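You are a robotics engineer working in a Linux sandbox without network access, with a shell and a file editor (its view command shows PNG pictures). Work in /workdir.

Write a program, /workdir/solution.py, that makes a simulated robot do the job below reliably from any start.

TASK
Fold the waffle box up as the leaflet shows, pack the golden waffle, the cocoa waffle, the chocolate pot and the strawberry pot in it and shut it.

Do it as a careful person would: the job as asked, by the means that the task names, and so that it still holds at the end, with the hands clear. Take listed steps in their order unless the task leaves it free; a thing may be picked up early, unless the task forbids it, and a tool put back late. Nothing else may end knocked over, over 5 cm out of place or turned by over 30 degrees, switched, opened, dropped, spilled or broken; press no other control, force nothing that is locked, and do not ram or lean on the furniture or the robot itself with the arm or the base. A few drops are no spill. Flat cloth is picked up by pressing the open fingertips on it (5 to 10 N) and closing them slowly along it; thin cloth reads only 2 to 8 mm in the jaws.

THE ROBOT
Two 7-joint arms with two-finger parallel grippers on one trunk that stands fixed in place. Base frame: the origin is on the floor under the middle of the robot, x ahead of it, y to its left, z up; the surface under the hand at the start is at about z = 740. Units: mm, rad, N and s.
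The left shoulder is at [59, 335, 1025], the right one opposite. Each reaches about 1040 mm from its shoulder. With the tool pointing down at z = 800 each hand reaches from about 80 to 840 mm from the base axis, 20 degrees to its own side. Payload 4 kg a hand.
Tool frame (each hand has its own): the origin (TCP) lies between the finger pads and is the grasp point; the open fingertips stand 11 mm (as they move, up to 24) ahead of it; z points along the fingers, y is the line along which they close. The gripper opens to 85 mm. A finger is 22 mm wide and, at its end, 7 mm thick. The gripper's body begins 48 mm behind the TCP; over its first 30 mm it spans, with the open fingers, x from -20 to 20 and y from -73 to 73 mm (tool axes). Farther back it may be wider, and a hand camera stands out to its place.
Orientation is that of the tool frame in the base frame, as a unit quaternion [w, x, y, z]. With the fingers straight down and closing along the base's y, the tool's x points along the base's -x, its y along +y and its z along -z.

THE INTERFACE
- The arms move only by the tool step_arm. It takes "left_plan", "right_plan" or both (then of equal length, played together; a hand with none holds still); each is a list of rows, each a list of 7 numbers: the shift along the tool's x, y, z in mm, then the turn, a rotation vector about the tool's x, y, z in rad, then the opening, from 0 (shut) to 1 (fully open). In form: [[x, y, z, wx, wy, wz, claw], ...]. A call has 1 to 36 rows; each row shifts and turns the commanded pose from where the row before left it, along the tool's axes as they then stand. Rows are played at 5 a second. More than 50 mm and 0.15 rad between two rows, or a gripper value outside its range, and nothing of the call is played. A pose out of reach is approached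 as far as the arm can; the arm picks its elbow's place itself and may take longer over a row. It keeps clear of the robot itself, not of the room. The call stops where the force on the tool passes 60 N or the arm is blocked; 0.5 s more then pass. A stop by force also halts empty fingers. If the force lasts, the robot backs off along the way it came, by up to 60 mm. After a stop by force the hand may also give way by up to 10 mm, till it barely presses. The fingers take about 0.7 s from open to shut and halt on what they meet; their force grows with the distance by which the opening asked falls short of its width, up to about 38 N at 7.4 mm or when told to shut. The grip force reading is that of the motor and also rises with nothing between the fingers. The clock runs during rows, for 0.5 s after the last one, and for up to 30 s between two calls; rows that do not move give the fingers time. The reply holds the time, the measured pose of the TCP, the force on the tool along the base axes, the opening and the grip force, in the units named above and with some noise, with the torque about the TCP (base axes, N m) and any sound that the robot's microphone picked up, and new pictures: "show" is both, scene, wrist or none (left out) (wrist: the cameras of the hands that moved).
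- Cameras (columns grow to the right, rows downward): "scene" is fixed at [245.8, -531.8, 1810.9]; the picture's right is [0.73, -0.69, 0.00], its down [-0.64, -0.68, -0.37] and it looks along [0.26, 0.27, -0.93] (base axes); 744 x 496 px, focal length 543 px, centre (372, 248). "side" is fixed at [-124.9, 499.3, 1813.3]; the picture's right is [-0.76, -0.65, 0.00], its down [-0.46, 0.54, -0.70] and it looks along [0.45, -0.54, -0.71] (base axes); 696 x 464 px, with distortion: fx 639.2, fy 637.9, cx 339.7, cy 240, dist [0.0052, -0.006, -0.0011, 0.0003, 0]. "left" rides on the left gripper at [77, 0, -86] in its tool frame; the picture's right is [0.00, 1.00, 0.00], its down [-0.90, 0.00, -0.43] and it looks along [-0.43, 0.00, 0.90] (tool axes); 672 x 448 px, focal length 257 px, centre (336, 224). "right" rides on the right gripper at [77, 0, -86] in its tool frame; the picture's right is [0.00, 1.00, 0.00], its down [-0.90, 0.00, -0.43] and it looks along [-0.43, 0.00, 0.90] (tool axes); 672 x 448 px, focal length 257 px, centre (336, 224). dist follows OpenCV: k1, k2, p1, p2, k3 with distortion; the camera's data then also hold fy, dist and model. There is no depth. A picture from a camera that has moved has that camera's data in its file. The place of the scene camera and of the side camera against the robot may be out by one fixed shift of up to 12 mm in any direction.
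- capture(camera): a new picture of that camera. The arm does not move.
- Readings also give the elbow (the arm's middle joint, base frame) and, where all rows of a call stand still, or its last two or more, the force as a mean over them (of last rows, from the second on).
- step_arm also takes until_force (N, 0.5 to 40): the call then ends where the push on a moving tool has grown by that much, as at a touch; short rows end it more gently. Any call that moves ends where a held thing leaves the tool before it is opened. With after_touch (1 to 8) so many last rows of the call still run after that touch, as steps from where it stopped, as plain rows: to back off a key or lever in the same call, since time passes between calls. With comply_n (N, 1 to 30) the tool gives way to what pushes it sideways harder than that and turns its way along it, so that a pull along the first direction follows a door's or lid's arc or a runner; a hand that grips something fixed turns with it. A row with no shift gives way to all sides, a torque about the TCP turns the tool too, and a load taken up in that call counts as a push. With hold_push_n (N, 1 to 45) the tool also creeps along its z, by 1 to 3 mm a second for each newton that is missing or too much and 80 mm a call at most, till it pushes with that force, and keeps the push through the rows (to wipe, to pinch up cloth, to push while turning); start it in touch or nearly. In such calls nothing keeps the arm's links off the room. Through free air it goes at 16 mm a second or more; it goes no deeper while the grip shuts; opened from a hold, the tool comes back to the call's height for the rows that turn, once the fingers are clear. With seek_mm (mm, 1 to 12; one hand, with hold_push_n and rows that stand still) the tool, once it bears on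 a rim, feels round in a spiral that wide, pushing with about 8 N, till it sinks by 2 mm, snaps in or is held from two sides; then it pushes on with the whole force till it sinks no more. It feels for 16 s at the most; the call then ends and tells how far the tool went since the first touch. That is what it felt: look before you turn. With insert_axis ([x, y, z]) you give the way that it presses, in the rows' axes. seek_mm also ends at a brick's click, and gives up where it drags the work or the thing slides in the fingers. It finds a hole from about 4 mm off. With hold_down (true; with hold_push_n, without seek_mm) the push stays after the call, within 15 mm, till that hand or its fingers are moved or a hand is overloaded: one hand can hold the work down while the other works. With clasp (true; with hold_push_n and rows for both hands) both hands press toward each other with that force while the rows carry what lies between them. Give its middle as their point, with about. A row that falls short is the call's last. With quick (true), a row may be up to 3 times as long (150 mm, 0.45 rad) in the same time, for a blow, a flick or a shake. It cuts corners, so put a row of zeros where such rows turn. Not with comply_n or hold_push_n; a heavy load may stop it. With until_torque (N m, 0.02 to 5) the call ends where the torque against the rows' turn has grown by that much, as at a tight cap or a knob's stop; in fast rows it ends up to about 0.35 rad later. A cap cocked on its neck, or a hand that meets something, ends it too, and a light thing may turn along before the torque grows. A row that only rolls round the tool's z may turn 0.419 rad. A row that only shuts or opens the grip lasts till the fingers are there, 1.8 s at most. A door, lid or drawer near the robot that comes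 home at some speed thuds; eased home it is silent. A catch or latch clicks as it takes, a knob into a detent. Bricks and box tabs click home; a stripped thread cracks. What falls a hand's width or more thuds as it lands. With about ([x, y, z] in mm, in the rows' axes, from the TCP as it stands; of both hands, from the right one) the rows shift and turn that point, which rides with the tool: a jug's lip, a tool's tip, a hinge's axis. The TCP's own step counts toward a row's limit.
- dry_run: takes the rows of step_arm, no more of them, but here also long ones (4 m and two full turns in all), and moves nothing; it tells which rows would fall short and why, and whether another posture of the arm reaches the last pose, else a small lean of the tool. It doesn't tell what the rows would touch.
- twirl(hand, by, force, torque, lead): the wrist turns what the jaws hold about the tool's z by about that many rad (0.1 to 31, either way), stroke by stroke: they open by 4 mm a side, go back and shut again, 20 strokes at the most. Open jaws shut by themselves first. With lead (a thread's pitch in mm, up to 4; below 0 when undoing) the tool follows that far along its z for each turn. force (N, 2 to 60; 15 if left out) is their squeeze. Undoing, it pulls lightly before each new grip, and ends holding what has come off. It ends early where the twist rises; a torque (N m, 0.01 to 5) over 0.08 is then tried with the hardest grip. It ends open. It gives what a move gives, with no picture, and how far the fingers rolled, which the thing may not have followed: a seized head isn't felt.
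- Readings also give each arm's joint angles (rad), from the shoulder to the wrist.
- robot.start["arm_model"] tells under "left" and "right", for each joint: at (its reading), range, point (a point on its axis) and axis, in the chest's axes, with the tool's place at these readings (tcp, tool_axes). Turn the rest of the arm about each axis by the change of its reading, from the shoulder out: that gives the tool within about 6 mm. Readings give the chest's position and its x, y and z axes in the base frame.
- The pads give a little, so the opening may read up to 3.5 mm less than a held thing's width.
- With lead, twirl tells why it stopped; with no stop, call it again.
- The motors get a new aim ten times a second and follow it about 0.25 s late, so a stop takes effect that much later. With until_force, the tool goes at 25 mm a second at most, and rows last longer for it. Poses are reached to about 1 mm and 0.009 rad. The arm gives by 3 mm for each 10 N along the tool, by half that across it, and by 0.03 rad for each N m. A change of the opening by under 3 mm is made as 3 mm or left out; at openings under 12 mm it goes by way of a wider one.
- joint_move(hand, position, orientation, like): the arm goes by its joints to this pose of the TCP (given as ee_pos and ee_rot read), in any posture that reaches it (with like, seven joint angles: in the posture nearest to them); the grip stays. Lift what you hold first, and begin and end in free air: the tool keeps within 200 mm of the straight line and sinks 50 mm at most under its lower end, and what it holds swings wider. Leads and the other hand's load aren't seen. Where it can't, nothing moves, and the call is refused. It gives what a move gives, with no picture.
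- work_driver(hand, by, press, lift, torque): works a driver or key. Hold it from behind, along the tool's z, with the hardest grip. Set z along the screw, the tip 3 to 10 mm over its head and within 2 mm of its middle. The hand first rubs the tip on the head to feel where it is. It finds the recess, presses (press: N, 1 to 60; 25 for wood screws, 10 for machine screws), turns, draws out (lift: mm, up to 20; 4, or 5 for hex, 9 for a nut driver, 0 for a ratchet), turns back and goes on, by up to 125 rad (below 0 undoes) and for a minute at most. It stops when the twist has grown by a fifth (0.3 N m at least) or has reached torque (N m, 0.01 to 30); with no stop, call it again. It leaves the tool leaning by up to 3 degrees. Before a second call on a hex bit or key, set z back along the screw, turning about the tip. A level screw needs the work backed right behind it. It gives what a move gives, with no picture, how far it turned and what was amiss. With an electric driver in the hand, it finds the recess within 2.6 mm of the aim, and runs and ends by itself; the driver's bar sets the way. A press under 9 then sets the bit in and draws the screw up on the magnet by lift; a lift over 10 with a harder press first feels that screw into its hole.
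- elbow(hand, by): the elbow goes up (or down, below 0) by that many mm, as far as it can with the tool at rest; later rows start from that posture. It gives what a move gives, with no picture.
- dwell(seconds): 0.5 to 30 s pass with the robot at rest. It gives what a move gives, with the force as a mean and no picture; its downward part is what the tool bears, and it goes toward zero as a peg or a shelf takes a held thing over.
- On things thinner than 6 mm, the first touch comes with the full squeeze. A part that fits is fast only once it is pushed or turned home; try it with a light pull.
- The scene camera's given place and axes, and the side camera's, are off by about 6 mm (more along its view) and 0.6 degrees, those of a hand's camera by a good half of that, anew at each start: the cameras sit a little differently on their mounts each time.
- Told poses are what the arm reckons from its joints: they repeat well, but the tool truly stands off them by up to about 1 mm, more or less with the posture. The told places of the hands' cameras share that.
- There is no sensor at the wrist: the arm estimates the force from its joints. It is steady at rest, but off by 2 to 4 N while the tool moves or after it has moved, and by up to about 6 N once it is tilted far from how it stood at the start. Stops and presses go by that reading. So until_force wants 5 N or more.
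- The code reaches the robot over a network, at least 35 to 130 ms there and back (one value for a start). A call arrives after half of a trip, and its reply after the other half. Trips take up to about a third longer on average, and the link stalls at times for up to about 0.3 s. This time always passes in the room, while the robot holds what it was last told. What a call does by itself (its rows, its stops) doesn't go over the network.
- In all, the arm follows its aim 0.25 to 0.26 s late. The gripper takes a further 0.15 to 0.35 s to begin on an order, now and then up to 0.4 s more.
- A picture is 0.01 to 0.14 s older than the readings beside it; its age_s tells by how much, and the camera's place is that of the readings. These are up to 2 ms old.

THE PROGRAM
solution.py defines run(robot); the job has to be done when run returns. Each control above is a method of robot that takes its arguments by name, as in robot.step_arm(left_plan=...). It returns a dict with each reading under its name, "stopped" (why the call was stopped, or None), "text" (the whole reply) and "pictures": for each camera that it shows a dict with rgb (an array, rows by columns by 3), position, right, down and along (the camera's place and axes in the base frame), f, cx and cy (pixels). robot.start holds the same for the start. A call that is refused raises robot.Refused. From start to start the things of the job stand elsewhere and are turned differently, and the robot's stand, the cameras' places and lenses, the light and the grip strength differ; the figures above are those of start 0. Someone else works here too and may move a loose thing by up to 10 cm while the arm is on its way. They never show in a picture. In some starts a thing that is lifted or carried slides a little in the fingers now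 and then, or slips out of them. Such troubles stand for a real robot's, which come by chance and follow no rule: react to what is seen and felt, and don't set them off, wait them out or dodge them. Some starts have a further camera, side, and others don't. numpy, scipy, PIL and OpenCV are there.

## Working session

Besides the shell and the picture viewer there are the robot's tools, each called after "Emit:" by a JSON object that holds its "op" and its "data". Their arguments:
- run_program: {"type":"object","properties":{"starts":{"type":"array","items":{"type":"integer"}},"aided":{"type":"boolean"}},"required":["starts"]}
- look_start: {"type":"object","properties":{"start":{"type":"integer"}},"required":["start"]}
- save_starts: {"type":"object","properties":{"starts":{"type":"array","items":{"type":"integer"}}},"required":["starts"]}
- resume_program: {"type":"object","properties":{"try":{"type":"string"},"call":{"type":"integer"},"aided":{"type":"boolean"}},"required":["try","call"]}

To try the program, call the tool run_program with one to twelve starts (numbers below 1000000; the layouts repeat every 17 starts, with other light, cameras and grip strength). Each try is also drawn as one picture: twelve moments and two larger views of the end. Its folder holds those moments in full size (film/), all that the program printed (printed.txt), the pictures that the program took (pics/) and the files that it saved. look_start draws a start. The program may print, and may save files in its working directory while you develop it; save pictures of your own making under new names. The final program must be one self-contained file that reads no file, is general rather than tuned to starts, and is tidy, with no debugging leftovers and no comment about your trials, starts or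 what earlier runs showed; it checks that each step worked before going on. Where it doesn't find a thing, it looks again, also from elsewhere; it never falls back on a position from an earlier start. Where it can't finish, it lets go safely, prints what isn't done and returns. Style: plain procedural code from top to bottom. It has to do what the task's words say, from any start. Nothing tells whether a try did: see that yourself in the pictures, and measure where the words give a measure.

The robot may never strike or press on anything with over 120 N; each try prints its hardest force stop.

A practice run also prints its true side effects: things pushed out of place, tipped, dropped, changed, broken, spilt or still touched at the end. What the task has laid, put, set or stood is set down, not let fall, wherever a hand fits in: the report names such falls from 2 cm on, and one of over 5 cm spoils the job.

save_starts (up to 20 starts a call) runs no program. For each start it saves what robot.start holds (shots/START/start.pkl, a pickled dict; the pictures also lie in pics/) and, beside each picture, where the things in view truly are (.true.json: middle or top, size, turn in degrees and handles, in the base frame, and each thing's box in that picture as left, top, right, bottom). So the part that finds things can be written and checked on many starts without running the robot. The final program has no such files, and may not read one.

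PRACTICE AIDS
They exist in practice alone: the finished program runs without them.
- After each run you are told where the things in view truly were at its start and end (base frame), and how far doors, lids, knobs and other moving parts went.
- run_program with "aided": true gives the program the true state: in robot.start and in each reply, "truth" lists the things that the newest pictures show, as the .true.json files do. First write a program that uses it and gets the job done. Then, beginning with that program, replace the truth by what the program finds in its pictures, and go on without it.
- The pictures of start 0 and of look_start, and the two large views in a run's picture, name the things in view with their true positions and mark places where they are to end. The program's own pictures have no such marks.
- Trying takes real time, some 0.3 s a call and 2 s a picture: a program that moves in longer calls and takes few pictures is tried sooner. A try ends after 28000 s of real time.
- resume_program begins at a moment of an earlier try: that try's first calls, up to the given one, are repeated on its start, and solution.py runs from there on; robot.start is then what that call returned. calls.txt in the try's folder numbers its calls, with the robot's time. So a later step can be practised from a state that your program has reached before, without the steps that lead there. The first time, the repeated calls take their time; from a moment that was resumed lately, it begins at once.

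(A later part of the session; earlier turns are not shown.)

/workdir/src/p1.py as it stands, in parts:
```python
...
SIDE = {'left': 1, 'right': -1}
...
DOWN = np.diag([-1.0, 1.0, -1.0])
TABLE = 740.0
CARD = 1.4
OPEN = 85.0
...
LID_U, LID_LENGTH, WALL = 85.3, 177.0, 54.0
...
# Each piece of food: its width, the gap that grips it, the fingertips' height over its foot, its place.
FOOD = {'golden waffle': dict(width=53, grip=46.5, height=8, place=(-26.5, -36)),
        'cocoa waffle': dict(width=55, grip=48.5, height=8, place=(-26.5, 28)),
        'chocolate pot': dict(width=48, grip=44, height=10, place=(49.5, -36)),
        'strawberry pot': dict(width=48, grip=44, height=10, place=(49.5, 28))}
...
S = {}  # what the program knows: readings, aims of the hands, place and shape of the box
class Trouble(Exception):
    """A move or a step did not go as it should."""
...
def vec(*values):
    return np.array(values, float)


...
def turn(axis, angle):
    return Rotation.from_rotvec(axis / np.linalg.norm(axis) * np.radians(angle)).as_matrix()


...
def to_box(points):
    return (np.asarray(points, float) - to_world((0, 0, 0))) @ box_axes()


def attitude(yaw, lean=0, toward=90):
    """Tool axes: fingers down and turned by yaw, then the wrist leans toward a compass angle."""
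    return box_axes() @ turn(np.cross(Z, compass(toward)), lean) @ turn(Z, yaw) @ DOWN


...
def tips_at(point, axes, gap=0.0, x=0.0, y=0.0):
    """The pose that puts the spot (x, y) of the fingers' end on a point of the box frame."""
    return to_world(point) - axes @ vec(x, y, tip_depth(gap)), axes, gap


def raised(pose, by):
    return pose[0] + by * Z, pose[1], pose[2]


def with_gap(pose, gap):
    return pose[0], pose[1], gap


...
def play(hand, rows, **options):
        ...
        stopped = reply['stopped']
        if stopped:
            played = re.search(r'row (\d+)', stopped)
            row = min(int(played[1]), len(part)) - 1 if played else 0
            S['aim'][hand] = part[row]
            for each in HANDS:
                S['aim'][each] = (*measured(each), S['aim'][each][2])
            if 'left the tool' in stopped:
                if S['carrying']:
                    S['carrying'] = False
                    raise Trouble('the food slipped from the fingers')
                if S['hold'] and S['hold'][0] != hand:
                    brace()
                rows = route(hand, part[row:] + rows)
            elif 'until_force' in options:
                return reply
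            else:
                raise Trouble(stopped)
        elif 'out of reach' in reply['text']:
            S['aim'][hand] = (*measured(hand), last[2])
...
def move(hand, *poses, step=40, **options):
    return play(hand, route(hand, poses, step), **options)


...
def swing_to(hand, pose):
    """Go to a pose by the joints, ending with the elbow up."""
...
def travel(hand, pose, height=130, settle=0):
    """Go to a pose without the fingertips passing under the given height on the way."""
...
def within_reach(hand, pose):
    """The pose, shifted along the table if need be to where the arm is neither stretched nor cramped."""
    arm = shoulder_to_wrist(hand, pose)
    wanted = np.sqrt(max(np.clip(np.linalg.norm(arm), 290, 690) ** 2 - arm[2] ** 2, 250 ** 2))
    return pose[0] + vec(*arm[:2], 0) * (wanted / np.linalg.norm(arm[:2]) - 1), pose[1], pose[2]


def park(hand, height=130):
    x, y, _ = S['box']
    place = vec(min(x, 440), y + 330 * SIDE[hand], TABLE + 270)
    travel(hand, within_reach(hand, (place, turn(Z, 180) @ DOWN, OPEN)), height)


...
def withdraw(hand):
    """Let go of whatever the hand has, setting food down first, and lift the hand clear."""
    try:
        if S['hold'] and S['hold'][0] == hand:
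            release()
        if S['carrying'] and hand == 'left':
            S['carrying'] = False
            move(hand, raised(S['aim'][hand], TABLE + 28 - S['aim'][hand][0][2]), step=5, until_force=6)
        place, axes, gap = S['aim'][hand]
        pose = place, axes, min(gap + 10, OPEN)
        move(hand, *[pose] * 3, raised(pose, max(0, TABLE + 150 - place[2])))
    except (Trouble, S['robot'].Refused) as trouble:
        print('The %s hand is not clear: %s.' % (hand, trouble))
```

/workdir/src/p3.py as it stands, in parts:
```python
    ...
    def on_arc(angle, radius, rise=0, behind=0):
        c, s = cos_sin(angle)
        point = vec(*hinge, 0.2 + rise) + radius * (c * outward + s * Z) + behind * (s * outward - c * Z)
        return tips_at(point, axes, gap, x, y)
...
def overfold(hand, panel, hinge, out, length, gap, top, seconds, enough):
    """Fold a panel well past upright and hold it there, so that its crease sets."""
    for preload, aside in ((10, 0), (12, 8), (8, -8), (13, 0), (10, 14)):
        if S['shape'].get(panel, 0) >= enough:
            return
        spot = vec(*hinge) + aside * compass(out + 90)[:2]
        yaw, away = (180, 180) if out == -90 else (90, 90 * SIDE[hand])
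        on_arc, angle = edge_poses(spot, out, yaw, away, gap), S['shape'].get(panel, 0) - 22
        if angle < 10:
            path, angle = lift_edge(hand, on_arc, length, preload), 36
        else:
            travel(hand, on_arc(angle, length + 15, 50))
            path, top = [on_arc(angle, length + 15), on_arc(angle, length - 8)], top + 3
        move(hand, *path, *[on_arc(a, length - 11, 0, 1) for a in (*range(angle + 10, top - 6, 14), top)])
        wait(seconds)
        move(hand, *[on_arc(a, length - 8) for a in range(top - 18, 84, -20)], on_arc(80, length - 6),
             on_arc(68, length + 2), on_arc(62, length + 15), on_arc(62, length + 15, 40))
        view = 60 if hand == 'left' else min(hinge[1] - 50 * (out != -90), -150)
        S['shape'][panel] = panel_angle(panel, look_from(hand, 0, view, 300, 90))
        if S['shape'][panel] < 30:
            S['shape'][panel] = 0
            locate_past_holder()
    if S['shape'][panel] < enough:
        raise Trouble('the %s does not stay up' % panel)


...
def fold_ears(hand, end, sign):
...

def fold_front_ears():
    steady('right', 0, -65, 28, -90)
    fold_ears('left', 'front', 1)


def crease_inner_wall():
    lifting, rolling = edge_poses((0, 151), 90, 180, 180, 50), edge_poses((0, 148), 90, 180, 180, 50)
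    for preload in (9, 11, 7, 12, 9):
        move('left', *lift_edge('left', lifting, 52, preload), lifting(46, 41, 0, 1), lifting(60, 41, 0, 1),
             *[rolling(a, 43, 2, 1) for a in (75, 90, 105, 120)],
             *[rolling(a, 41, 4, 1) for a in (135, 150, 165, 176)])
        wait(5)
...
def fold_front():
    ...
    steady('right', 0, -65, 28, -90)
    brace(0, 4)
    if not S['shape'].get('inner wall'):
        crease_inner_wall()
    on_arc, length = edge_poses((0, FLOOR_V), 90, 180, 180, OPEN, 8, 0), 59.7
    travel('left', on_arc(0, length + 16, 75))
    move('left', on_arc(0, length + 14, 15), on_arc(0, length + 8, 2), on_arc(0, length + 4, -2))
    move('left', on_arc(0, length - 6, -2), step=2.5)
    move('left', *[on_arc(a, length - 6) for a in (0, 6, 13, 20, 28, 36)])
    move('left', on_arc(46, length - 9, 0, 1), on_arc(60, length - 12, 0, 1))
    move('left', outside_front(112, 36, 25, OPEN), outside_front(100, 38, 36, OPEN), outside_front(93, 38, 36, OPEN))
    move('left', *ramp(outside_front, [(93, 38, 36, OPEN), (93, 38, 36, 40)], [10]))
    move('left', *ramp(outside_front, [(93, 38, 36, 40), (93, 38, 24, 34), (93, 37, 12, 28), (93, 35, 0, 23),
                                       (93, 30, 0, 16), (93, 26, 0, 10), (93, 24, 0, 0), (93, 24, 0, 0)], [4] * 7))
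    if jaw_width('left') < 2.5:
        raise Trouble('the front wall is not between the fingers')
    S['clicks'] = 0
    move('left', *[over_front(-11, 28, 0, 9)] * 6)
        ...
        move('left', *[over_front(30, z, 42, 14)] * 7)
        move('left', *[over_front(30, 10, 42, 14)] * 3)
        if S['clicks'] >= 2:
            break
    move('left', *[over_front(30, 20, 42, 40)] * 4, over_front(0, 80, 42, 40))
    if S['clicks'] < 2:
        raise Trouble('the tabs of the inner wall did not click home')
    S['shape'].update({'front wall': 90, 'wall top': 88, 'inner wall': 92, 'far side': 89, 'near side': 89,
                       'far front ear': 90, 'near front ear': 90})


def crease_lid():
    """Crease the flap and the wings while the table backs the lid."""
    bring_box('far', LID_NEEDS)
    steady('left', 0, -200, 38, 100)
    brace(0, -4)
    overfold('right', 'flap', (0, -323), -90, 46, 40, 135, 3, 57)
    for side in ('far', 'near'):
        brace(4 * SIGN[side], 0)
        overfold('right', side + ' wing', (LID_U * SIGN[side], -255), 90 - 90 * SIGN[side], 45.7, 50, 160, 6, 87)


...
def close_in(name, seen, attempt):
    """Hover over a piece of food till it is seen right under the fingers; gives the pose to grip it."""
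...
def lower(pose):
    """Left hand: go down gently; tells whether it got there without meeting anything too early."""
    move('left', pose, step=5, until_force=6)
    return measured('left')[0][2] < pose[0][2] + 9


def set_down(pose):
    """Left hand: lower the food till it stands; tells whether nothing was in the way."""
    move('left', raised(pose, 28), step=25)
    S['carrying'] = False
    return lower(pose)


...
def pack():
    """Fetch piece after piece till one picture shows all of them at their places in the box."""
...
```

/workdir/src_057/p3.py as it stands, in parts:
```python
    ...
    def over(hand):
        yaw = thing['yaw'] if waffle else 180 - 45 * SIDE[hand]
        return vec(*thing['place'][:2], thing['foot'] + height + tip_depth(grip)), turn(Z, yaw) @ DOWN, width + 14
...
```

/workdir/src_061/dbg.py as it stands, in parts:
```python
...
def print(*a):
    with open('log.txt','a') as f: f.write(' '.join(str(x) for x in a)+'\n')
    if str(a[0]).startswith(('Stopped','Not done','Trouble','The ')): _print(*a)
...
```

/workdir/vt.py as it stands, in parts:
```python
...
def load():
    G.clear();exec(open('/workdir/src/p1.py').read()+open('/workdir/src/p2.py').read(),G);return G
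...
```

```bash
cd /workdir && cat src/dbg.py && cat sm2 && cat lp && cat x1.py && cat vt.py
```

```text
# ======== development overlay
import pickle,base64,traceback,time
RESUME=None
D={'T':{},'n':0,'err':vec(0,0,0),'v':1,'step':''}
TRUE={'far side':'left side','near side':'right side','far back ear':'left back ear','near back ear':'right back ear','far front ear':'left front ear','near front ear':'right front ear','front wall':'front wall','wall top':'wall top','inner wall':'inner wall','back wall':'back wall','lid':'lid','flap':'lid flap','far wing':'left lid wing','near wing':'right lid wing'}
_print=print
def print(*a):
    with open('log.txt','a') as f: f.write(' '.join(str(x) for x in a)+'\n')
    if str(a[0]).startswith(('Stopped','Not done','Trouble','The ')): _print(*a)
def f1(v,n=1): return ','.join(f'{x:.{n}f}' for x in v)
PIV={'waffle box back wall':(0,-92),'waffle box front wall':(0,92),'waffle box left side':(88.4,0),'waffle box right side':(-88.4,0)}
def true_box(things):
    T={t['name']:t for t in things or []}
    if 'waffle box' not in T: return None
    A=[(0,0)];B=[T['waffle box']['centre'][:2]]
    for k,v in PIV.items():
        if k in T: A.append(v);B.append(T[k]['pivot'][:2])
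    A=np.array(A,float);B=np.array(B,float);a0,b0=A.mean(0),B.mean(0);A=A-a0;B=B-b0
    an=np.degrees(np.arctan2((A[:,0]*B[:,1]-A[:,1]*B[:,0]).sum(),(A*B).sum())) if len(A)>2 else (T['waffle box']['yaw']+360)%360-180
    return vec(*(b0-(turn(Z,an)@vec(*a0,0))[:2]),an)
class Spy:
    def __init__(s,r): s.r=r;s.start=r.start;s.Refused=r.Refused;s.ang={}
    def __getattr__(s,k):
        def f(**a):
            r=getattr(s.r,k)(**a);D['n']+=1
            for t in r.get('truth') or []: D['T'][t['name']]=t
            o=f"#{D['n']} {k[:4]}"
            hs=[h for h in HANDS if h+'_plan' in a or a.get('hand')==h]
            for h in hs:
                p=vec(*r[h+'_ee_pos']);F=vec(*r[h+'_wrist_force'])
                if 'box' in S: p=to_box(p);F=F@box_axes()
                o+=f" {h[0].upper()} {f1(p,0)} F={f1(F,0)} w={r[h+'_gripper_width']}/{r[h+'_gripper_force']} q={f1(np.degrees(r[h+'_joint angles']),0)} ey={r[h+'_elbow'][1]:.0f}"
            for n in TRUE:
                t=D['T'].get('waffle box '+TRUE[n])
                if t and abs(t['now']-s.ang.get(n,0))>=1.5: s.ang[n]=t['now'];o+=f" {''.join(w[0] for w in n.split()) if n not in ('far wing','flap','lid') else n[:4].strip()+n[4:5]}={t['now']:.0f}"
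            if k=='capture':
                b=true_box(r.get('truth'));o+=' '+a['camera']
                if b is not None and 'box' in S: o+=f" box {f1(b)} miss {f1(S['box']-b)}";D['tb']=b
                h=a['camera']
                if h in HANDS:
                    with open('looks.pkl','ab') as fl: pickle.dump(dict(n=D['n'],step=D['step'],hand=h,pic=r['pictures'][h],tool=measured(h),gap=jaw_width(h),truth=r.get('truth'),true=b,box=S.get('box'),shape=dict(S['shape']),T=dict(D['T']),aims=dict(S['aim']),mount=S.get('mount')),fl)
            if r.get('stopped'): o+=' STOP '+r['stopped'][:110]
            ex=[l[:160] for l in r['text'].split('\n') if k!='capture' and not l.startswith(('time:','left_','right_','chest','stopped in','left joints allow','right joints allow','stops so far','head pan'))]
            print(o,*ex)
            return r
        return f
def checkpoint(tag):
    print('==',tag,'call',D['n'],'t',S['reply']['time'])
    with open('state.pkl','ab') as f: pickle.dump(dict(tag=tag,S={k:v for k,v in S.items() if k not in ('robot','reply')},D=D),f)
_begin=begin
def _wrap(i,name,fn):
    def g():
        if i<D.get('from',0) or i>D.get('to',99): return
        D['step']=name;D['i']=i;checkpoint(i)
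        globals()[fn.__name__]()
    return g
STEPS=tuple((n,_wrap(i,n,f)) for i,(n,f) in enumerate(STEPS))
def begin(robot):
    _begin(robot);S['robot']=Spy(robot) if 'model' in S else None
    if RESUME:
        st=pickle.loads(base64.b64decode(RESUME));S.update(st['S']);D.update(st['D']);D['from']=st['tag']
    D.update(OPT)
if True:
    _b=_begin
    def _begin(robot):
        if RESUME: robot.start.setdefault('arm_model',None)
        _b(robot)
_run=run
def run(robot):
    t=time.time()
    try: _run(robot)
    except Exception: print('CRASH',traceback.format_exc());_print('CRASH')
    print('== end call',D['n'],'t',S['reply']['time'],'real',round(time.time()-t))
def _log(name,fmt):
    f=globals()[name]
    def g(*a,**k):
        r=f(*a,**k)
        try: print('  >',name,fmt(r,*a,**k))
        except Exception as e: print('  > logfail',name,e)
        return r
    globals()[name]=g
def _tb():
    try: return D['tb']
    except KeyError: return S['box']
_log('track_box',lambda r,*a,**k:f"{r} box {f1(S['box'])} MISS {f1(S['box']-_tb())}")
_log('panel_angle',lambda r,n,*a,**k:f"{n} {r} true {D['T'].get('waffle box '+TRUE[n],{}).get('now')}")
_log('best_place',lambda r,*a,**k:f"{f1(r,0)} margin {margins(r[None],*a)[0]:.0f}")
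_log('see_food',lambda r,n,*a,**k:f"{n} "+('None' if r is None else f"{f1(r[0])} yaw {r[1]:.0f} MISS {f1(r[0]-D['T'][n]['centre'][:2]) if n in D['T'] else ''}"))
OPT={}
#!/usr/bin/env python3
import sys,glob,re
for d in sorted(sum((glob.glob(f'/workdir/runs/{a}*') for a in sys.argv[1:]),[])):
    try: t=open(d+'/log.txt').read()
    except FileNotFoundError: continue
    n=int(d.split('start')[1]);L=t.split('\n')
    tr=[l[:90] for l in L if l.startswith(('Trouble','Not done','CRASH','The '))]
    stops=[l.split()[0]+' '+l.split('STOP')[1][12:60] for l in L if 'STOP' in l and 'until' not in l and 'touch' not in l]
    pa=' '.join(f"{m[0][:1]}{m[0].split()[-1][:2]}{m[1]}/{float(m[2]):.0f}" for m in re.findall(r'panel_angle ([a-z ]+) (-?\d+) true (-?[\d.]+)',t) if 'ear' not in m[0])
    miss=max(max(abs(float(x)) for x in m.split(',')[:2]) for m in re.findall(r'track_box True .* MISS (\S+)',t)[1:])
    s4=t[t.find('== 4'):t.find('== 5')]
    presses=len(re.findall(r'L 2\d,\d+,3[4-9] ',s4))
    fm=max(float(m) for m in re.findall(r'F=\S+,(-?\d+) ',s4) or [0])
    wt=re.findall(r'wt=(\d+)',t)[-1:]
    print(d[-12:],'L',n%17,re.findall(r'== end call (\d+)',t),'presses',presses,'F',fm,'wt',wt,'miss',miss,'lost',t.count('track_box False'),'|',pa,'|',*tr,*stops)
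#!/bin/bash
# ./lp RUN FROM TO : log between steps
d=$(ls -d /workdir/runs/$1*|head -1); awk -v a="$2" -v b="$3" '/^== /{on=($2>=a && $2<=b)} on' $d/log.txt | sed 's/ q=[-0-9,]*//; s/ ey=[-0-9]*//; s/ box [-0-9.,]* miss.*//; s/ step / /' | cut -c1-${4:-200}

def pack():
    picture = locate_box('left', -20, 0, 90)
    rng=np.random.default_rng(0)
    for name in ('golden waffle','cocoa waffle'):
        w=FOOD[name]['width']
        pick = close_in(name, find_food(name, picture), 0)
        move('left', raised(pick, 28)); lower(pick)
        for k in range(36):
            p=(pick[0]+pick[1]@vec(rng.uniform(-2,2),rng.uniform(-1.5,1.5),0),turn(Z,rng.uniform(-3,3))@pick[1],pick[2])
            move('left', p,p)
            move('left', *[with_gap(p,w-4)]*6)
            if k%6==0:
                g=with_gap(p,w-4);move('left', raised(g,12),raised(g,38),raised(g,38),step=25);r=S['robot'].capture(camera='scene');print('   z',D['T'][name]['centre'][2],D['T'][name]['tilt']);move('left',raised(g,12),g,g,step=10)
            move('left', *[p]*3)
        move('left', raised(pick, 80))
import pickle,glob,numpy as np,sys,time
G={}
def load():
    G.clear();exec(open('/workdir/src/p1.py').read()+open('/workdir/src/p2.py').read(),G);return G
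def looks(run):
    out=[];f=open(glob.glob(f'/workdir/runs/{run}*')[0]+'/looks.pkl','rb')
    while True:
        try: out.append(pickle.load(f))
        except EOFError: return out
def fresh():
    S=G['S'];S.clear();S.update(shape={},wood={},mounts={h:np.zeros(6) for h in ('left','right')},box=np.array([450,-200,0.]));return S
np.set_printoptions(suppress=True,precision=2,linewidth=160)
import cv2
from PIL import Image
from tools import mont
def draw(p,sc=2,crop=None,mode='rgb'):
    S=G['S'];im=p['rgb'] if mode=='rgb' else np.repeat(np.clip(p[mode]*300+100,0,255).astype(np.uint8)[...,None],3,2)
    im=cv2.resize(im,None,fx=sc,fy=sc,interpolation=cv2.INTER_CUBIC)
    f=lambda px:np.round((px+.5)*sc-.5).astype(np.int32)
    for c in G['faces'](S['shape'],G['to_box'](G['camera'](p)[0])).values(): cv2.polylines(im,[f(G['project'](p,G['to_world'](c)))],True,(255,0,0))
    for q in G['match_outline'](p,3)[2]: cv2.circle(im,tuple(int(x) for x in f(q)),1,(0,0,255),-1)
    im=Image.fromarray(im)
    return im.crop([c*sc for c in crop]) if crop else im
def calib(run):
    L=looks(run);S=fresh();n=sum(l['step'].startswith('find') for l in L)
    P=[G['develop'](l['hand'],l['pic']) for l in L]
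    S['box']=L[2]['true'].copy();G['fit_box'](P[1:n],True);return L,P,S
```

```bash
cd /workdir && ls runs | tail -30; for d in runs/06[5-9]*; do echo $d $(grep -c 'left the tool' $d/log.txt); done; grep -h -B3 -A2 'left the tool' runs/069*/log.txt | sed 's/ q=[-0-9,]*//; s/ ey=[-0-9]*//' | cut -c1-220 | head -60
```

```text
060_start107
060_start108
060_start112
060_start117
060_start118
061_start102
061_start103
061_start107
061_start109
061_start110
061_start112
062_start103
063_start109
064_start102
065_start119
065_start121
065_start122
065_start123
065_start125
065_start128
065_start130
065_start131
065_start132
065_start133
065_start134
065_start135
066_start121
067_start128
068_start121
069_start121
runs/065_start119 2
runs/065_start121 3
runs/065_start122 1
runs/065_start123 2
runs/065_start125 0
runs/065_start128 1
runs/065_start130 0
runs/065_start131 0
runs/065_start132 0
runs/065_start133 0
runs/065_start134 1
runs/065_start135 2
runs/066_start121 6
runs/067_start128 12
runs/068_start121
runs/069_start121grep: runs/068_start121/log.txt: No such file or directory
grep: runs/069_start121/log.txt: No such file or directory
grep: runs/069*/log.txt: No such file or directory
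```

```bash
cd /workdir && python3 - <<'E'
import json,glob
seen={}
for f in sorted(glob.glob('shots/*/*scene*.true.json')+glob.glob('shots/*/pics/*scene*.true.json')):
    t=json.load(open(f)); t=t if isinstance(t,list) else t.get('things',t)
    for x in t:
        if 'waffle' in x['name'] and 'box' not in x['name'] or 'pot' in x['name']:
            seen.setdefault(x['name'],[]).append(tuple(x.get('size',[])))
for k,v in seen.items(): print(k,sorted(set(v)))
E
```

```text
golden waffle [(94.0, 53.0, 21.0)]
cocoa waffle [(92.0, 55.0, 21.0)]
chocolate pot [(48.0, 48.0, 23.0)]
strawberry pot [(48.0, 48.0, 23.0)]
```

```bash
cd /workdir && sed 's/ q=[-0-9,]*//; s/ ey=[-0-9]*//' runs/067_start128/log.txt | grep -B2 -A2 'left the tool' | cut -c1-200 | head -90; for d in runs/065*; do echo $d; awk '/^== 7/{on=1} /^== 8/{on=0} on' $d/log.txt | grep -B2 -A2 'left the tool' | sed 's/ q=[-0-9,]*//; s/ ey=[-0-9]*//' | cut -c1-220; done
```

```text
#181 capt scene box 403.9,-90.6,8.0 miss -0.7,0.2,0.3
   z 792.0 0
#182 step L 177,314,34 F=1,-1,0 w=49.3/1.1 STOP stopped in row 6 (left hand): the held thing left the tool; the commanded pose is now the measured one
#183 step L 177,313,34 F=1,-0,0 w=49.3/1.1
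#184 step L 177,313,34 F=1,-0,0 w=67.3/0.1
#185 step L 175,316,34 F=1,-1,-0 w=67.3/0.0
#186 step L 175,316,34 F=1,-1,-0 w=49.7/0.3 STOP stopped in row 5 (left hand): the held thing left the tool; the commanded pose is now the measured one
#187 step L 175,316,34 F=1,-1,-1 w=50.0/0.5
#188 step L 175,316,34 F=1,-1,-0 w=67.0/0.1
--
#194 step L 175,312,34 F=0,-1,-2 w=67.3/0.1
#195 step L 178,312,34 F=0,-1,-1 w=67.3/0.1
#196 step L 177,313,34 F=1,-0,-1 w=49.7/0.4 STOP stopped in row 6 (left hand): the held thing left the tool; the commanded pose is now the measured one
#197 step L 177,313,34 F=1,-0,-1 w=49.7/0.6
#198 step L 177,313,34 F=1,-0,-1 w=67.7/0.1
--
#205 capt scene box 403.9,-90.6,8.0 miss -0.7,0.2,0.3
   z 792.0 1
#206 step L 176,315,35 F=-0,-1,1 w=49.3/1.4 STOP stopped in row 6 (left hand): the held thing left the tool; the commanded pose is now the measured one
#207 step L 176,315,35 F=-0,-0,0 w=49.3/0.9
#208 step L 177,315,33 F=-0,-1,0 w=67.0/0.1
--
#217 step L 175,313,34 F=1,-0,-0 w=67.3/0.2
#218 step L 176,313,33 F=1,-1,1 w=67.3/0.1
#219 step L 177,313,34 F=1,-1,0 w=50.0/0.1 STOP stopped in row 5 (left hand): the held thing left the tool; the commanded pose is now the measured one
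#220 step L 177,313,34 F=1,-1,0 w=50.0/0.9
#221 step L 177,313,34 F=1,-1,0 w=67.3/0.1
--
#225 step L 174,314,34 F=1,-1,-0 w=67.3/0.1
#226 step L 174,314,34 F=1,-1,0 w=47.9/1.5
#227 step L 175,314,62 F=1,0,-2 w=47.5/1.2 STOP stopped in row 3 (left hand): the held thing left the tool; the commanded pose is now the measured one
#228 step L 174,314,72 F=1,-1,-2 w=47.5/0.9
#229 capt scene box 403.9,-90.6,8.0 miss -0.7,0.2,0.3
--
#288 step L 177,312,34 F=-0,0,0 w=67.3/0.1
#289 step L 175,313,34 F=1,1,-1 w=67.3/0.0
#290 step L 174,312,33 F=1,1,-1 w=49.3/0.2 STOP stopped in row 6 (left hand): the held thing left the tool; the commanded pose is now the measured one
#291 step L 174,312,33 F=0,1,-1 w=49.7/1.2
#292 step L 174,313,72 F=1,-0,-1 w=49.7/0.8
--
#363 step L 89,332,34 F=2,-1,1 w=69.1/0.0
#364 step L 90,329,34 F=0,-1,-0 w=69.1/0.1
#365 step L 90,329,34 F=1,-2,-1 w=51.8/1.1 STOP stopped in row 4 (left hand): the held thing left the tool; the commanded pose is now the measured one
#366 step L 89,328,33 F=1,-2,-0 w=51.8/0.8
#367 step L 89,328,33 F=1,-2,-0 w=68.8/0.0
--
#385 step L 89,330,34 F=1,-1,-1 w=69.1/0.1
#386 step L 91,331,34 F=1,-1,-1 w=69.1/0.1
#387 step L 91,330,33 F=2,-0,-0 w=51.5/1.0 STOP stopped in row 4 (left hand): the held thing left the tool; the commanded pose is now the measured one
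#388 step L 91,330,34 F=2,0,-1 w=51.1/1.4
#389 step L 91,330,34 F=2,0,-0 w=69.1/0.1
#390 step L 89,328,34 F=2,0,-2 w=69.1/0.0
#391 step L 89,328,33 F=2,0,-2 w=51.8/1.8 STOP stopped in row 6 (left hand): the held thing left the tool; the commanded pose is now the measured one
#392 step L 89,328,33 F=2,0,-2 w=51.5/1.0
#393 step L 89,329,34 F=2,-0,-2 w=69.5/0.1
--
#408 step L 90,329,34 F=-1,-2,0 w=69.1/0.1
#409 step L 89,330,33 F=-1,-2,-0 w=69.1/0.0
#410 step L 89,330,33 F=-0,-2,-0 w=52.6/1.1 STOP stopped in row 6 (left hand): the held thing left the tool; the commanded pose is now the measured one
#411 step L 89,330,34 F=-0,-2,-0 w=50.8/1.9
#412 step L 89,330,34 F=-0,-2,-0 w=69.5/0.0
--
#428 capt scene box 403.9,-90.6,8.0 miss -0.7,0.2,0.3
   z 792.0 0
#429 step L 89,328,34 F=2,-1,1 w=51.1/0.7 STOP stopped in row 6 (left hand): the held thing left the tool; the commanded pose is now the measured one
#430 step L 89,328,34 F=2,-0,1 w=51.1/0.9
#431 step L 89,328,34 F=2,-0,0 w=69.1/0.0
runs/065_start119
runs/065_start121
#180 step L 151,263,62 F=1,-1,1 w=66.9/0.0
#181 step L 151,263,34 F=0,-1,1 w=66.9/0.0
#182 step L 151,263,34 F=-1,-1,2 w=47.7/1.4 STOP stopped in row 5 (left hand): the held thing left the tool; the commanded pose is now the measured one
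#183 step L 151,263,34 F=-1,-1,2 w=47.1/1.1
#184 step L -27,-36,99 F=0,-1,-2 w=47.1/0.7 bw=27
--
#192 step L 62,270,61 F=-0,-1,0 w=69.3/0.0
#193 step L 62,270,33 F=-0,-1,3 w=69.3/0.0
#194 step L 62,270,33 F=-0,0,1 w=49.5/1.4 STOP stopped in row 5 (left hand): the held thing left the tool; the commanded pose is now the measured one
#195 step L 62,270,33 F=-0,0,2 w=49.2/1.7
#196 step L -26,28,99 F=-0,1,1 w=49.2/0.9
runs/065_start122
#180 step L 37,303,61 F=-1,2,-2 w=69.3/0.0
#181 step L 38,303,33 F=1,0,0 w=69.3/0.1
#182 step L 37,303,33 F=2,-0,-1 w=51.6/8.2 STOP stopped in row 6 (left hand): the held thing left the tool; the commanded pose is now the measured one
#183 step L 37,303,33 F=2,1,-1 w=49.2/2.4
#184 step L -27,28,99 F=0,1,-2 w=49.2/1.9
runs/065_start123
#180 step L 166,315,32 F=0,0,1 w=69.0/0.1
#181 step L 166,315,32 F=1,-0,1 w=50.3/1.3
#182 step L 165,314,41 F=1,0,1 w=48.8/1.0 STOP stopped in row 1 (left hand): the held thing left the tool; the commanded pose is now the measured one
Trouble: the food slipped from the fingers.
#183 step L 166,315,151 F=-1,1,0 w=58.5/0.0
runs/065_start125
runs/065_start128
#176 step L 175,315,61 F=0,-0,0 w=67.0/0.1
#177 step L 176,315,32 F=1,-1,1 w=67.0/0.0
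#178 step L 176,315,33 F=2,-1,1 w=47.2/0.1 STOP stopped in row 6 (left hand): the held thing left the tool; the commanded pose is now the measured one
#179 step L 176,313,34 F=1,-0,-0 w=47.2/0.9
#180 step L -25,-35,100 F=-0,-1,-1 w=47.2/1.1 bw=27
runs/065_start130
runs/065_start131
runs/065_start132
runs/065_start133
runs/065_start134
#189 step L 54,280,60 F=-0,-0,-2 w=68.7/0.1
#190 step L 54,281,32 F=0,-0,-0 w=68.7/0.0
#191 step L 54,281,32 F=0,-0,-0 w=50.8/1.3 STOP stopped in row 5 (left hand): the held thing left the tool; the commanded pose is now the measured one
#192 step L 56,280,34 F=0,0,-0 w=48.1/2.5
#193 step L -27,28,98 F=-0,1,-1 w=48.1/2.2
runs/065_start135
#180 step L 125,324,62 F=1,-1,-2 w=67.2/0.0
#181 step L 125,324,33 F=-0,2,0 w=67.2/0.0
#182 step L 125,324,33 F=-1,2,0 w=48.0/3.2 STOP stopped in row 6 (left hand): the held thing left the tool; the commanded pose is now the measured one
#183 step L 124,325,34 F=-1,1,-0 w=47.6/1.0
#184 step L -26,-36,100 F=-0,1,-2 w=47.6/2.2 bw=29
```

```bash
cd /workdir && cp -r src src_065 && python3 - <<'E'
import re
p1=open('src/p1.py').read();p3=open('src/p3.py').read()
def rep(s,a,b):
    assert s.count(a)==1,(s.count(a),a);return s.replace(a,b)
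p1=rep(p1,"grip=46.5, height=8, place=(-26.5, -36)","grip=49, height=8, place=(-28.5, -36)")
p1=rep(p1,"grip=48.5, height=8, place=(-26.5, 28)","grip=51.3, height=8, place=(-28.5, 28)")
p1=rep(p1,"""                if S['carrying']:
                    S['carrying'] = False
                    raise Trouble('the food slipped from the fingers')
""","""                if S['carrying']:
                    raise Trouble('the food slipped in the fingers')
""")
p1=rep(p1,"""    x, y, _ = S['box']
    place = vec(min(x, 440), y + 330 * SIDE[hand], TABLE + 270)
    travel(hand, within_reach(hand, (place, turn(Z, 180) @ DOWN, OPEN)), height)
""","""    \"\"\"Go high and to the side of the box, and unwind the wrist if it has flipped over.\"\"\"
    x, y, _ = S['box']
    pose = within_reach(hand, (vec(min(x, 440), y + 330 * SIDE[hand], TABLE + 270), turn(Z, 180) @ DOWN, OPEN))
    travel(hand, pose, height)
    if S['reply'][hand + '_joint angles'][5] < 0:
        swing_to(hand, pose)
""")
p1=rep(p1,"""    \"\"\"Let go of whatever the hand has, setting food down first, and lift the hand clear.\"\"\"""","""    \"\"\"Let go of whatever the hand has and lift it clear.\"\"\"""")
p1=rep(p1,"""        if S['carrying'] and hand == 'left':
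            S['carrying'] = False
            move(hand, raised(S['aim'][hand], TABLE + 28 - S['aim'][hand][0][2]), step=5, until_force=6)
""","")
p3=rep(p3,"if S['shape'][panel] < 30:","if S['shape'][panel] < 60:")
p3=rep(p3,"46, 40, 135, 3, 57)","46, 40, 135, 3, 60)")
a=p3.index("def set_down(pose):");b=p3.index("def pack():")
p3=p3[:a]+'''def carry(*path):
    """Left hand: carry the food along a path; tells whether it got there with no slip and no knock."""
    S['carrying'] = True
    try:
        move('left', *path, step=25)
        return True
    except Trouble as trouble:
        print('Trouble: %s.' % trouble)
        return False
    finally:
        S['carrying'] = False


def fetch(name, seen, attempt):
    """Left hand: pick up a piece of food, carry it low and set it down in the box, or else take it back."""
    food = FOOD[name]
    pick = close_in(name, seen, attempt)
    move('left', raised(pick, 28))
    if not lower(pick):
        raise Trouble('the fingers do not fit round the %s' % name)
    pick = with_gap(pick, food['grip'])
    move('left', *[pick] * 8)
    move('left', *[raised(pick, 12)] * 4)

    def held_at(u, v, foot):
        return tips_at((u, v, foot + food['height']), attitude(180), food['grip'])
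    u, v = food['place']
    if to_box(pick[0])[1] > 150:
        path = [raised(pick, 38), held_at(u, 150, 42), held_at(u, 135, WALL + 15)]
    else:
        path = [raised(pick, WALL + 13)]
    arrived = carry(*path, held_at(u, v, WALL + 15), held_at(u, v, 30))
    if not (arrived and lower(held_at(u, v, CARD))):
        over_box = to_box(S['aim']['left'][0])[1] < 150
        travel('left', raised(pick, 28), WALL + 15 + food['height'] if over_box else 0)
        lower(pick if arrived else raised(pick, 17))
    pose = with_gap(S['aim']['left'], food['width'] + 4)
    move('left', *[pose] * 4, raised(pose, 30), raised(pose, 70))


'''+p3[b:]
p3=rep(p3,"""'far front ear': 90, 'near front ear': 90})
""","""'far front ear': 90, 'near front ear': 90})
    park('left')
""")
open('src/p1.py','w').write(p1);open('src/p3.py','w').write(p3)
E
awk '/^== 4/{on=1} /^== 7/{on=0} on' runs/065_start131/log.txt | grep ' L ' | cut -c1-150 | sed -n '14,40p'; ./lp 065_start119 3 4 170 | head -70
```

```text
#102 step L 0,90,58 F=-1,-3,14 w=5.9/41.7 q=32,44,-16,93,16,45,-55 ey=183 fs=88 ns=88 fw=90 wt=54 iw=126
#103 step L -1,90,53 F=-1,-2,4 w=10.1/1.0 q=31,45,-16,93,16,45,-55 ey=182 wt=48
#104 step L 21,90,43 F=-5,-3,2 w=10.1/1.4 q=94,58,51,120,33,-5,-102 ey=-27 iw=128
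#105 step L 21,90,27 F=-9,0,34 w=9.4/0.0 q=92,59,49,120,32,-7,-101 ey=-32 wt=73 iw=105
#106 step L 21,90,27 F=-8,-1,45 w=6.3/41.4 q=92,59,49,120,33,-6,-101 ey=-32 wt=80 iw=100
#107 step L 21,90,27 F=-8,1,33 w=14.3/0.0 q=92,59,49,120,32,-7,-101 ey=-33 wt=89 iw=91 heard: click, click
#108 step L 22,92,35 F=-2,-0,-1 w=14.0/0.0 q=94,59,51,120,32,-6,-100 ey=-32 wt=87
#109 step L -7,91,104 F=-1,0,-2 w=40.2/0.1 q=79,37,21,122,-95,-25,36 ey=80 iw=93
#111 step L -0,332,270 F=-1,1,-0 w=85.0/0.0 q=-28,22,-57,97,-161,-71,147 ey=407
#121 step L -2,-183,46 F=0,0,0 w=0.0/33.7 q=37,62,-32,79,-141,-13,99 ey=114
#122 step L -2,-184,26 F=-1,1,0 w=0.0/33.7 q=37,63,-31,78,-140,-11,98 ey=107
#123 step L -2,-183,23 F=1,1,26 w=0.0/33.6 q=38,63,-28,81,-139,-5,96 ey=104
#126 step L -1,-181,23 F=3,3,26 w=0.0/33.9 q=38,63,-28,81,-139,-5,96 ey=103
#135 step L -1,-181,23 F=-3,1,28 w=0.0/33.6 q=38,63,-29,81,-138,-6,96 ey=106
#144 step L -2,-181,23 F=4,1,26 w=0.0/33.6 q=39,63,-28,81,-138,-5,95 ey=103
#153 step L -0,-180,136 F=0,0,0 w=0.0/33.3 q=34,55,-40,76,-144,-23,102 ey=145
#155 step L 1,28,46 F=-2,2,0 w=0.0/34.1 q=19,53,-40,93,-145,-32,108 ey=228
#156 step L 0,27,26 F=-0,1,0 w=0.0/33.7 q=20,55,-39,94,-143,-30,107 ey=220
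#157 step L 0,27,26 F=1,-1,22 w=0.0/34.0 q=21,55,-38,94,-142,-30,106 ey=217
#171 step L 1,27,137 F=1,3,-0 w=0.0/33.9 q=16,46,-47,89,-150,-44,111 ey=256
== 3 call 68 t 164.7
#69 L 1,64,136 F=-3,-3,1 w=0.0/22.9
#70 L -25,331,270 F=-2,-2,-0 w=85.0/0.1
#71 R 1,-78,46 F=1,-1,-1 w=0.0/21.1
#72 R 1,-78,26 F=1,-1,0 w=0.0/21.9
#73 R 1,-78,23 F=3,-1,26 w=0.0/21.2
#74 L -20,135,245 F=-2,0,-0 w=85.0/0.1
#75 capt left
  > track_box True box 467.2,-300.5,-0.0 MISS 0.8,1.5,0.2
#76 L -124,131,106 F=-1,-0,1 w=0.0/15.4
#77 L -60,71,45 F=-2,1,0 w=0.0/15.2 ns=82 nfe=144
#78 dwel ns=80
#79 L -55,112,116 F=-1,-2,1 w=0.0/15.9 nfe=82
#80 L 125,132,106 F=-1,-1,1 w=0.0/15.3
#81 L 63,71,46 F=-2,-1,-2 w=0.0/15.6 fs=74 ffe=146
#82 dwel
#83 L 57,112,116 F=-1,0,1 w=0.0/15.9 ffe=84
#84 L 2,212,216 F=-0,2,-0 w=85.0/0.0
#85 capt left
  > panel_angle near front ear 84 true 81.6
  > panel_angle far front ear 84 true 83.8
== 4 call 85 t 205.5
#86 R 1,-79,23 F=3,-5,27 w=0.0/21.3
#87 L 6,190,97 F=-2,-2,0 w=49.9/0.0
#88 L 6,185,25 F=-3,2,4 w=50.3/1.5
#89 L 7,177,25 F=-3,9,5 w=51.9/5.3
#90 L 6,84,36 F=-2,1,2 w=49.9/0.3 wt=12 iw=156
#91 dwel
#92 L 5,156,111 F=-1,-0,-1 w=49.9/0.0 wt=2 iw=92
#93 L 1,228,215 F=-1,0,-0 w=85.0/0.0
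#94 capt left
  > panel_angle inner wall 93 true 91.6
#95 L 0,128,94 F=0,1,-0 w=85.0/0.1
#96 L 1,116,17 F=-2,1,1 w=85.0/0.4
#97 L 1,109,17 F=-2,6,3 w=85.0/0.3
#98 L 1,98,49 F=-1,4,-0 w=85.0/0.4 fw=35
#99 L 1,80,65 F=-3,8,10 w=85.4/1.0 fw=58
#100 L 1,67,74 F=-3,1,3 w=85.0/1.1 ns=78 ffe=101 nfe=91 fw=84 wt=-0 iw=82
#101 L 1,90,73 F=-4,-2,5 w=39.4/2.7 fs=78 fw=88
#102 L 1,83,80 F=-5,-3,34 w=17.6/22.1 fs=85 ns=83 ffe=107 nfe=97 fw=91 iw=98
#103 L 1,83,80 F=-4,-1,28 w=16.8/19.6 iw=101
#104 L 9,81,78 F=-3,6,2 w=10.9/2.5 fs=86 ns=86 ffe=91 nfe=90 wt=4 iw=123 STOP stopped in row 10 (left hand): the force on the tool passed its limit at 60 N (the readings 
Trouble: stopped in row 10 (left hand): the force on the tool passed its limit at 60 N (the readings are from after the stop); the commanded pose is now the measured one.
#105 L 7,80,150 F=-2,1,-3 w=19.5/0.0 fs=84 ns=84 ffe=84 nfe=83 fw=52 wt=2 iw=93
#106 R 1,-78,134 F=1,-1,-1 w=0.0/20.9
#107 R 1,-78,148 F=1,-1,-2 w=10.1/0.0
== 4 call 107 t 260.2
#108 L -27,329,268 F=-1,-0,-0 w=85.0/0.0
#109 R 1,-76,44 F=1,-2,-0 w=0.0/22.6
#110 R 1,-76,25 F=2,-2,0 w=0.0/22.4
#111 R 0,-76,23 F=3,-2,28 w=0.0/22.7
#112 L -21,133,243 F=-1,-0,0 w=85.0/0.0
#113 capt left
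  > track_box False box 467.2,-300.5,-0.0 MISS -10.8,6.1,6.2
#114 L -63,130,284 F=-1,1,1 w=85.0/0.1
#115 capt left
  > track_box True box 473.1,-302.5,-4.9 MISS -4.9,4.1,1.3
#116 R 1,-74,134 F=1,-2,-2 w=0.0/22.8
#117 L -62,325,268 F=-1,-1,-2 w=85.0/0.1
#118 R 0,-76,44 F=1,-2,-1 w=0.0/23.2
#119 R 1,-76,25 F=2,-1,0 w=0.0/23.1
#120 R 1,-76,23 F=4,-0,29 w=0.0/22.7
#121 L -29,141,243 F=-1,0,0 w=85.0/0.0
#122 capt left
  > track_box False box 473.1,-302.5,-4.9 MISS -4.9,4.1,1.3
#123 L -66,132,284 F=-1,-0,-1 w=85.0/0.0
#124 capt left
  > track_box True box 471.5,-302.2,-4.6 MISS -6.5,4.4,1.6
#125 R 2,-76,23 F=4,-5,30 w=0.0/22.4
#126 L -1,125,93 F=-1,-2,-0 w=85.0/0.1
```

```bash
cd /workdir && python3 - <<'E'
p3=open('src/p3.py').read()
def rep(s,a,b):
    assert s.count(a)==1,(s.count(a),a);return s.replace(a,b)
p3=rep(p3,"""    fold_ears('left', 'front', 1)
""","""    fold_ears('left', 'front', 1)
    for sign in SIGN.values():
        def beside_wall(off, z=35):
            return tips_at((sign * (FLOOR_U + 12 + off), 45, z), attitude(180))
        travel('left', beside_wall(32, 90), 90)
        move('left', beside_wall(32), beside_wall(18))
        move('left', *[beside_wall(0)] * 8, step=4)
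        move('left', beside_wall(10), beside_wall(20), beside_wall(20, 90))
""")
p3=rep(p3,"""def fold_front_ears():
""","""def fold_front_ears():
    \"\"\"Fold the ears in, then push the sides upright again so that the ears lie level.\"\"\"
""")
p3=rep(p3,"""    move('left', *[on_arc(a, length - 6) for a in (0, 6, 13, 20, 28, 36)])
""","""    S['shape']['front wall'] = 50
    move('left', *[on_arc(a, length - 6) for a in (0, 6, 13, 20, 28, 36)])
""")
open('src/p3.py','w').write(p3)
E
./lp 065_start130 6 6 150; ./b v -r 065_start119 3 -o "{'to':4}"
```

```text
== 6 call 152 t 361.7
#153 L -3,-183,136 F=-2,2,1 w=0.0/16.8
#154 R -33,-332,271 F=-1,0,-2 w=85.2/0.0
#155 L 1,26,47 F=-1,2,0 w=0.0/16.8
#156 L 0,26,27 F=-3,2,1 w=0.0/16.4
#157 L 0,26,25 F=-1,-1,20 w=0.0/16.7
#158 R -18,-172,244 F=0,-0,-2 w=85.2/0.0
#159 capt right
  > track_box True box 471.0,-139.1,0.1 MISS -2.2,-2.1,0.1
#160 R -0,-324,123 F=-1,-0,-1 w=56.4/0.0
#161 R -0,-321,38 F=0,2,0 w=1.9/14.9 flap=89
#162 R -1,-144,219 F=-2,-1,-2 w=1.9/15.2 lid=74 flap=34
#163 dwel
#164 R -1,-90,263 F=-2,-1,-7 w=1.9/15.0 wt=80 iw=99 bw=69 lid=20 flap=30
#165 dwel bw=71 lid=18
#166 R -1,-208,218 F=-1,1,-1 w=1.9/14.4 nbe=85 lid=28 flap=52
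#167 R -1,-187,272 F=-1,-0,-1 w=40.0/0.1 flap=56
#168 R -1,-223,295 F=0,0,0 w=85.2/0.1
#169 capt right
  > panel_angle lid 36 true 27.5
#170 R -32,-330,270 F=-1,0,-0 w=85.2/0.0
#171 L 2,25,137 F=-2,2,3 w=0.0/16.8
runs/065_start119 resume at call 68
```

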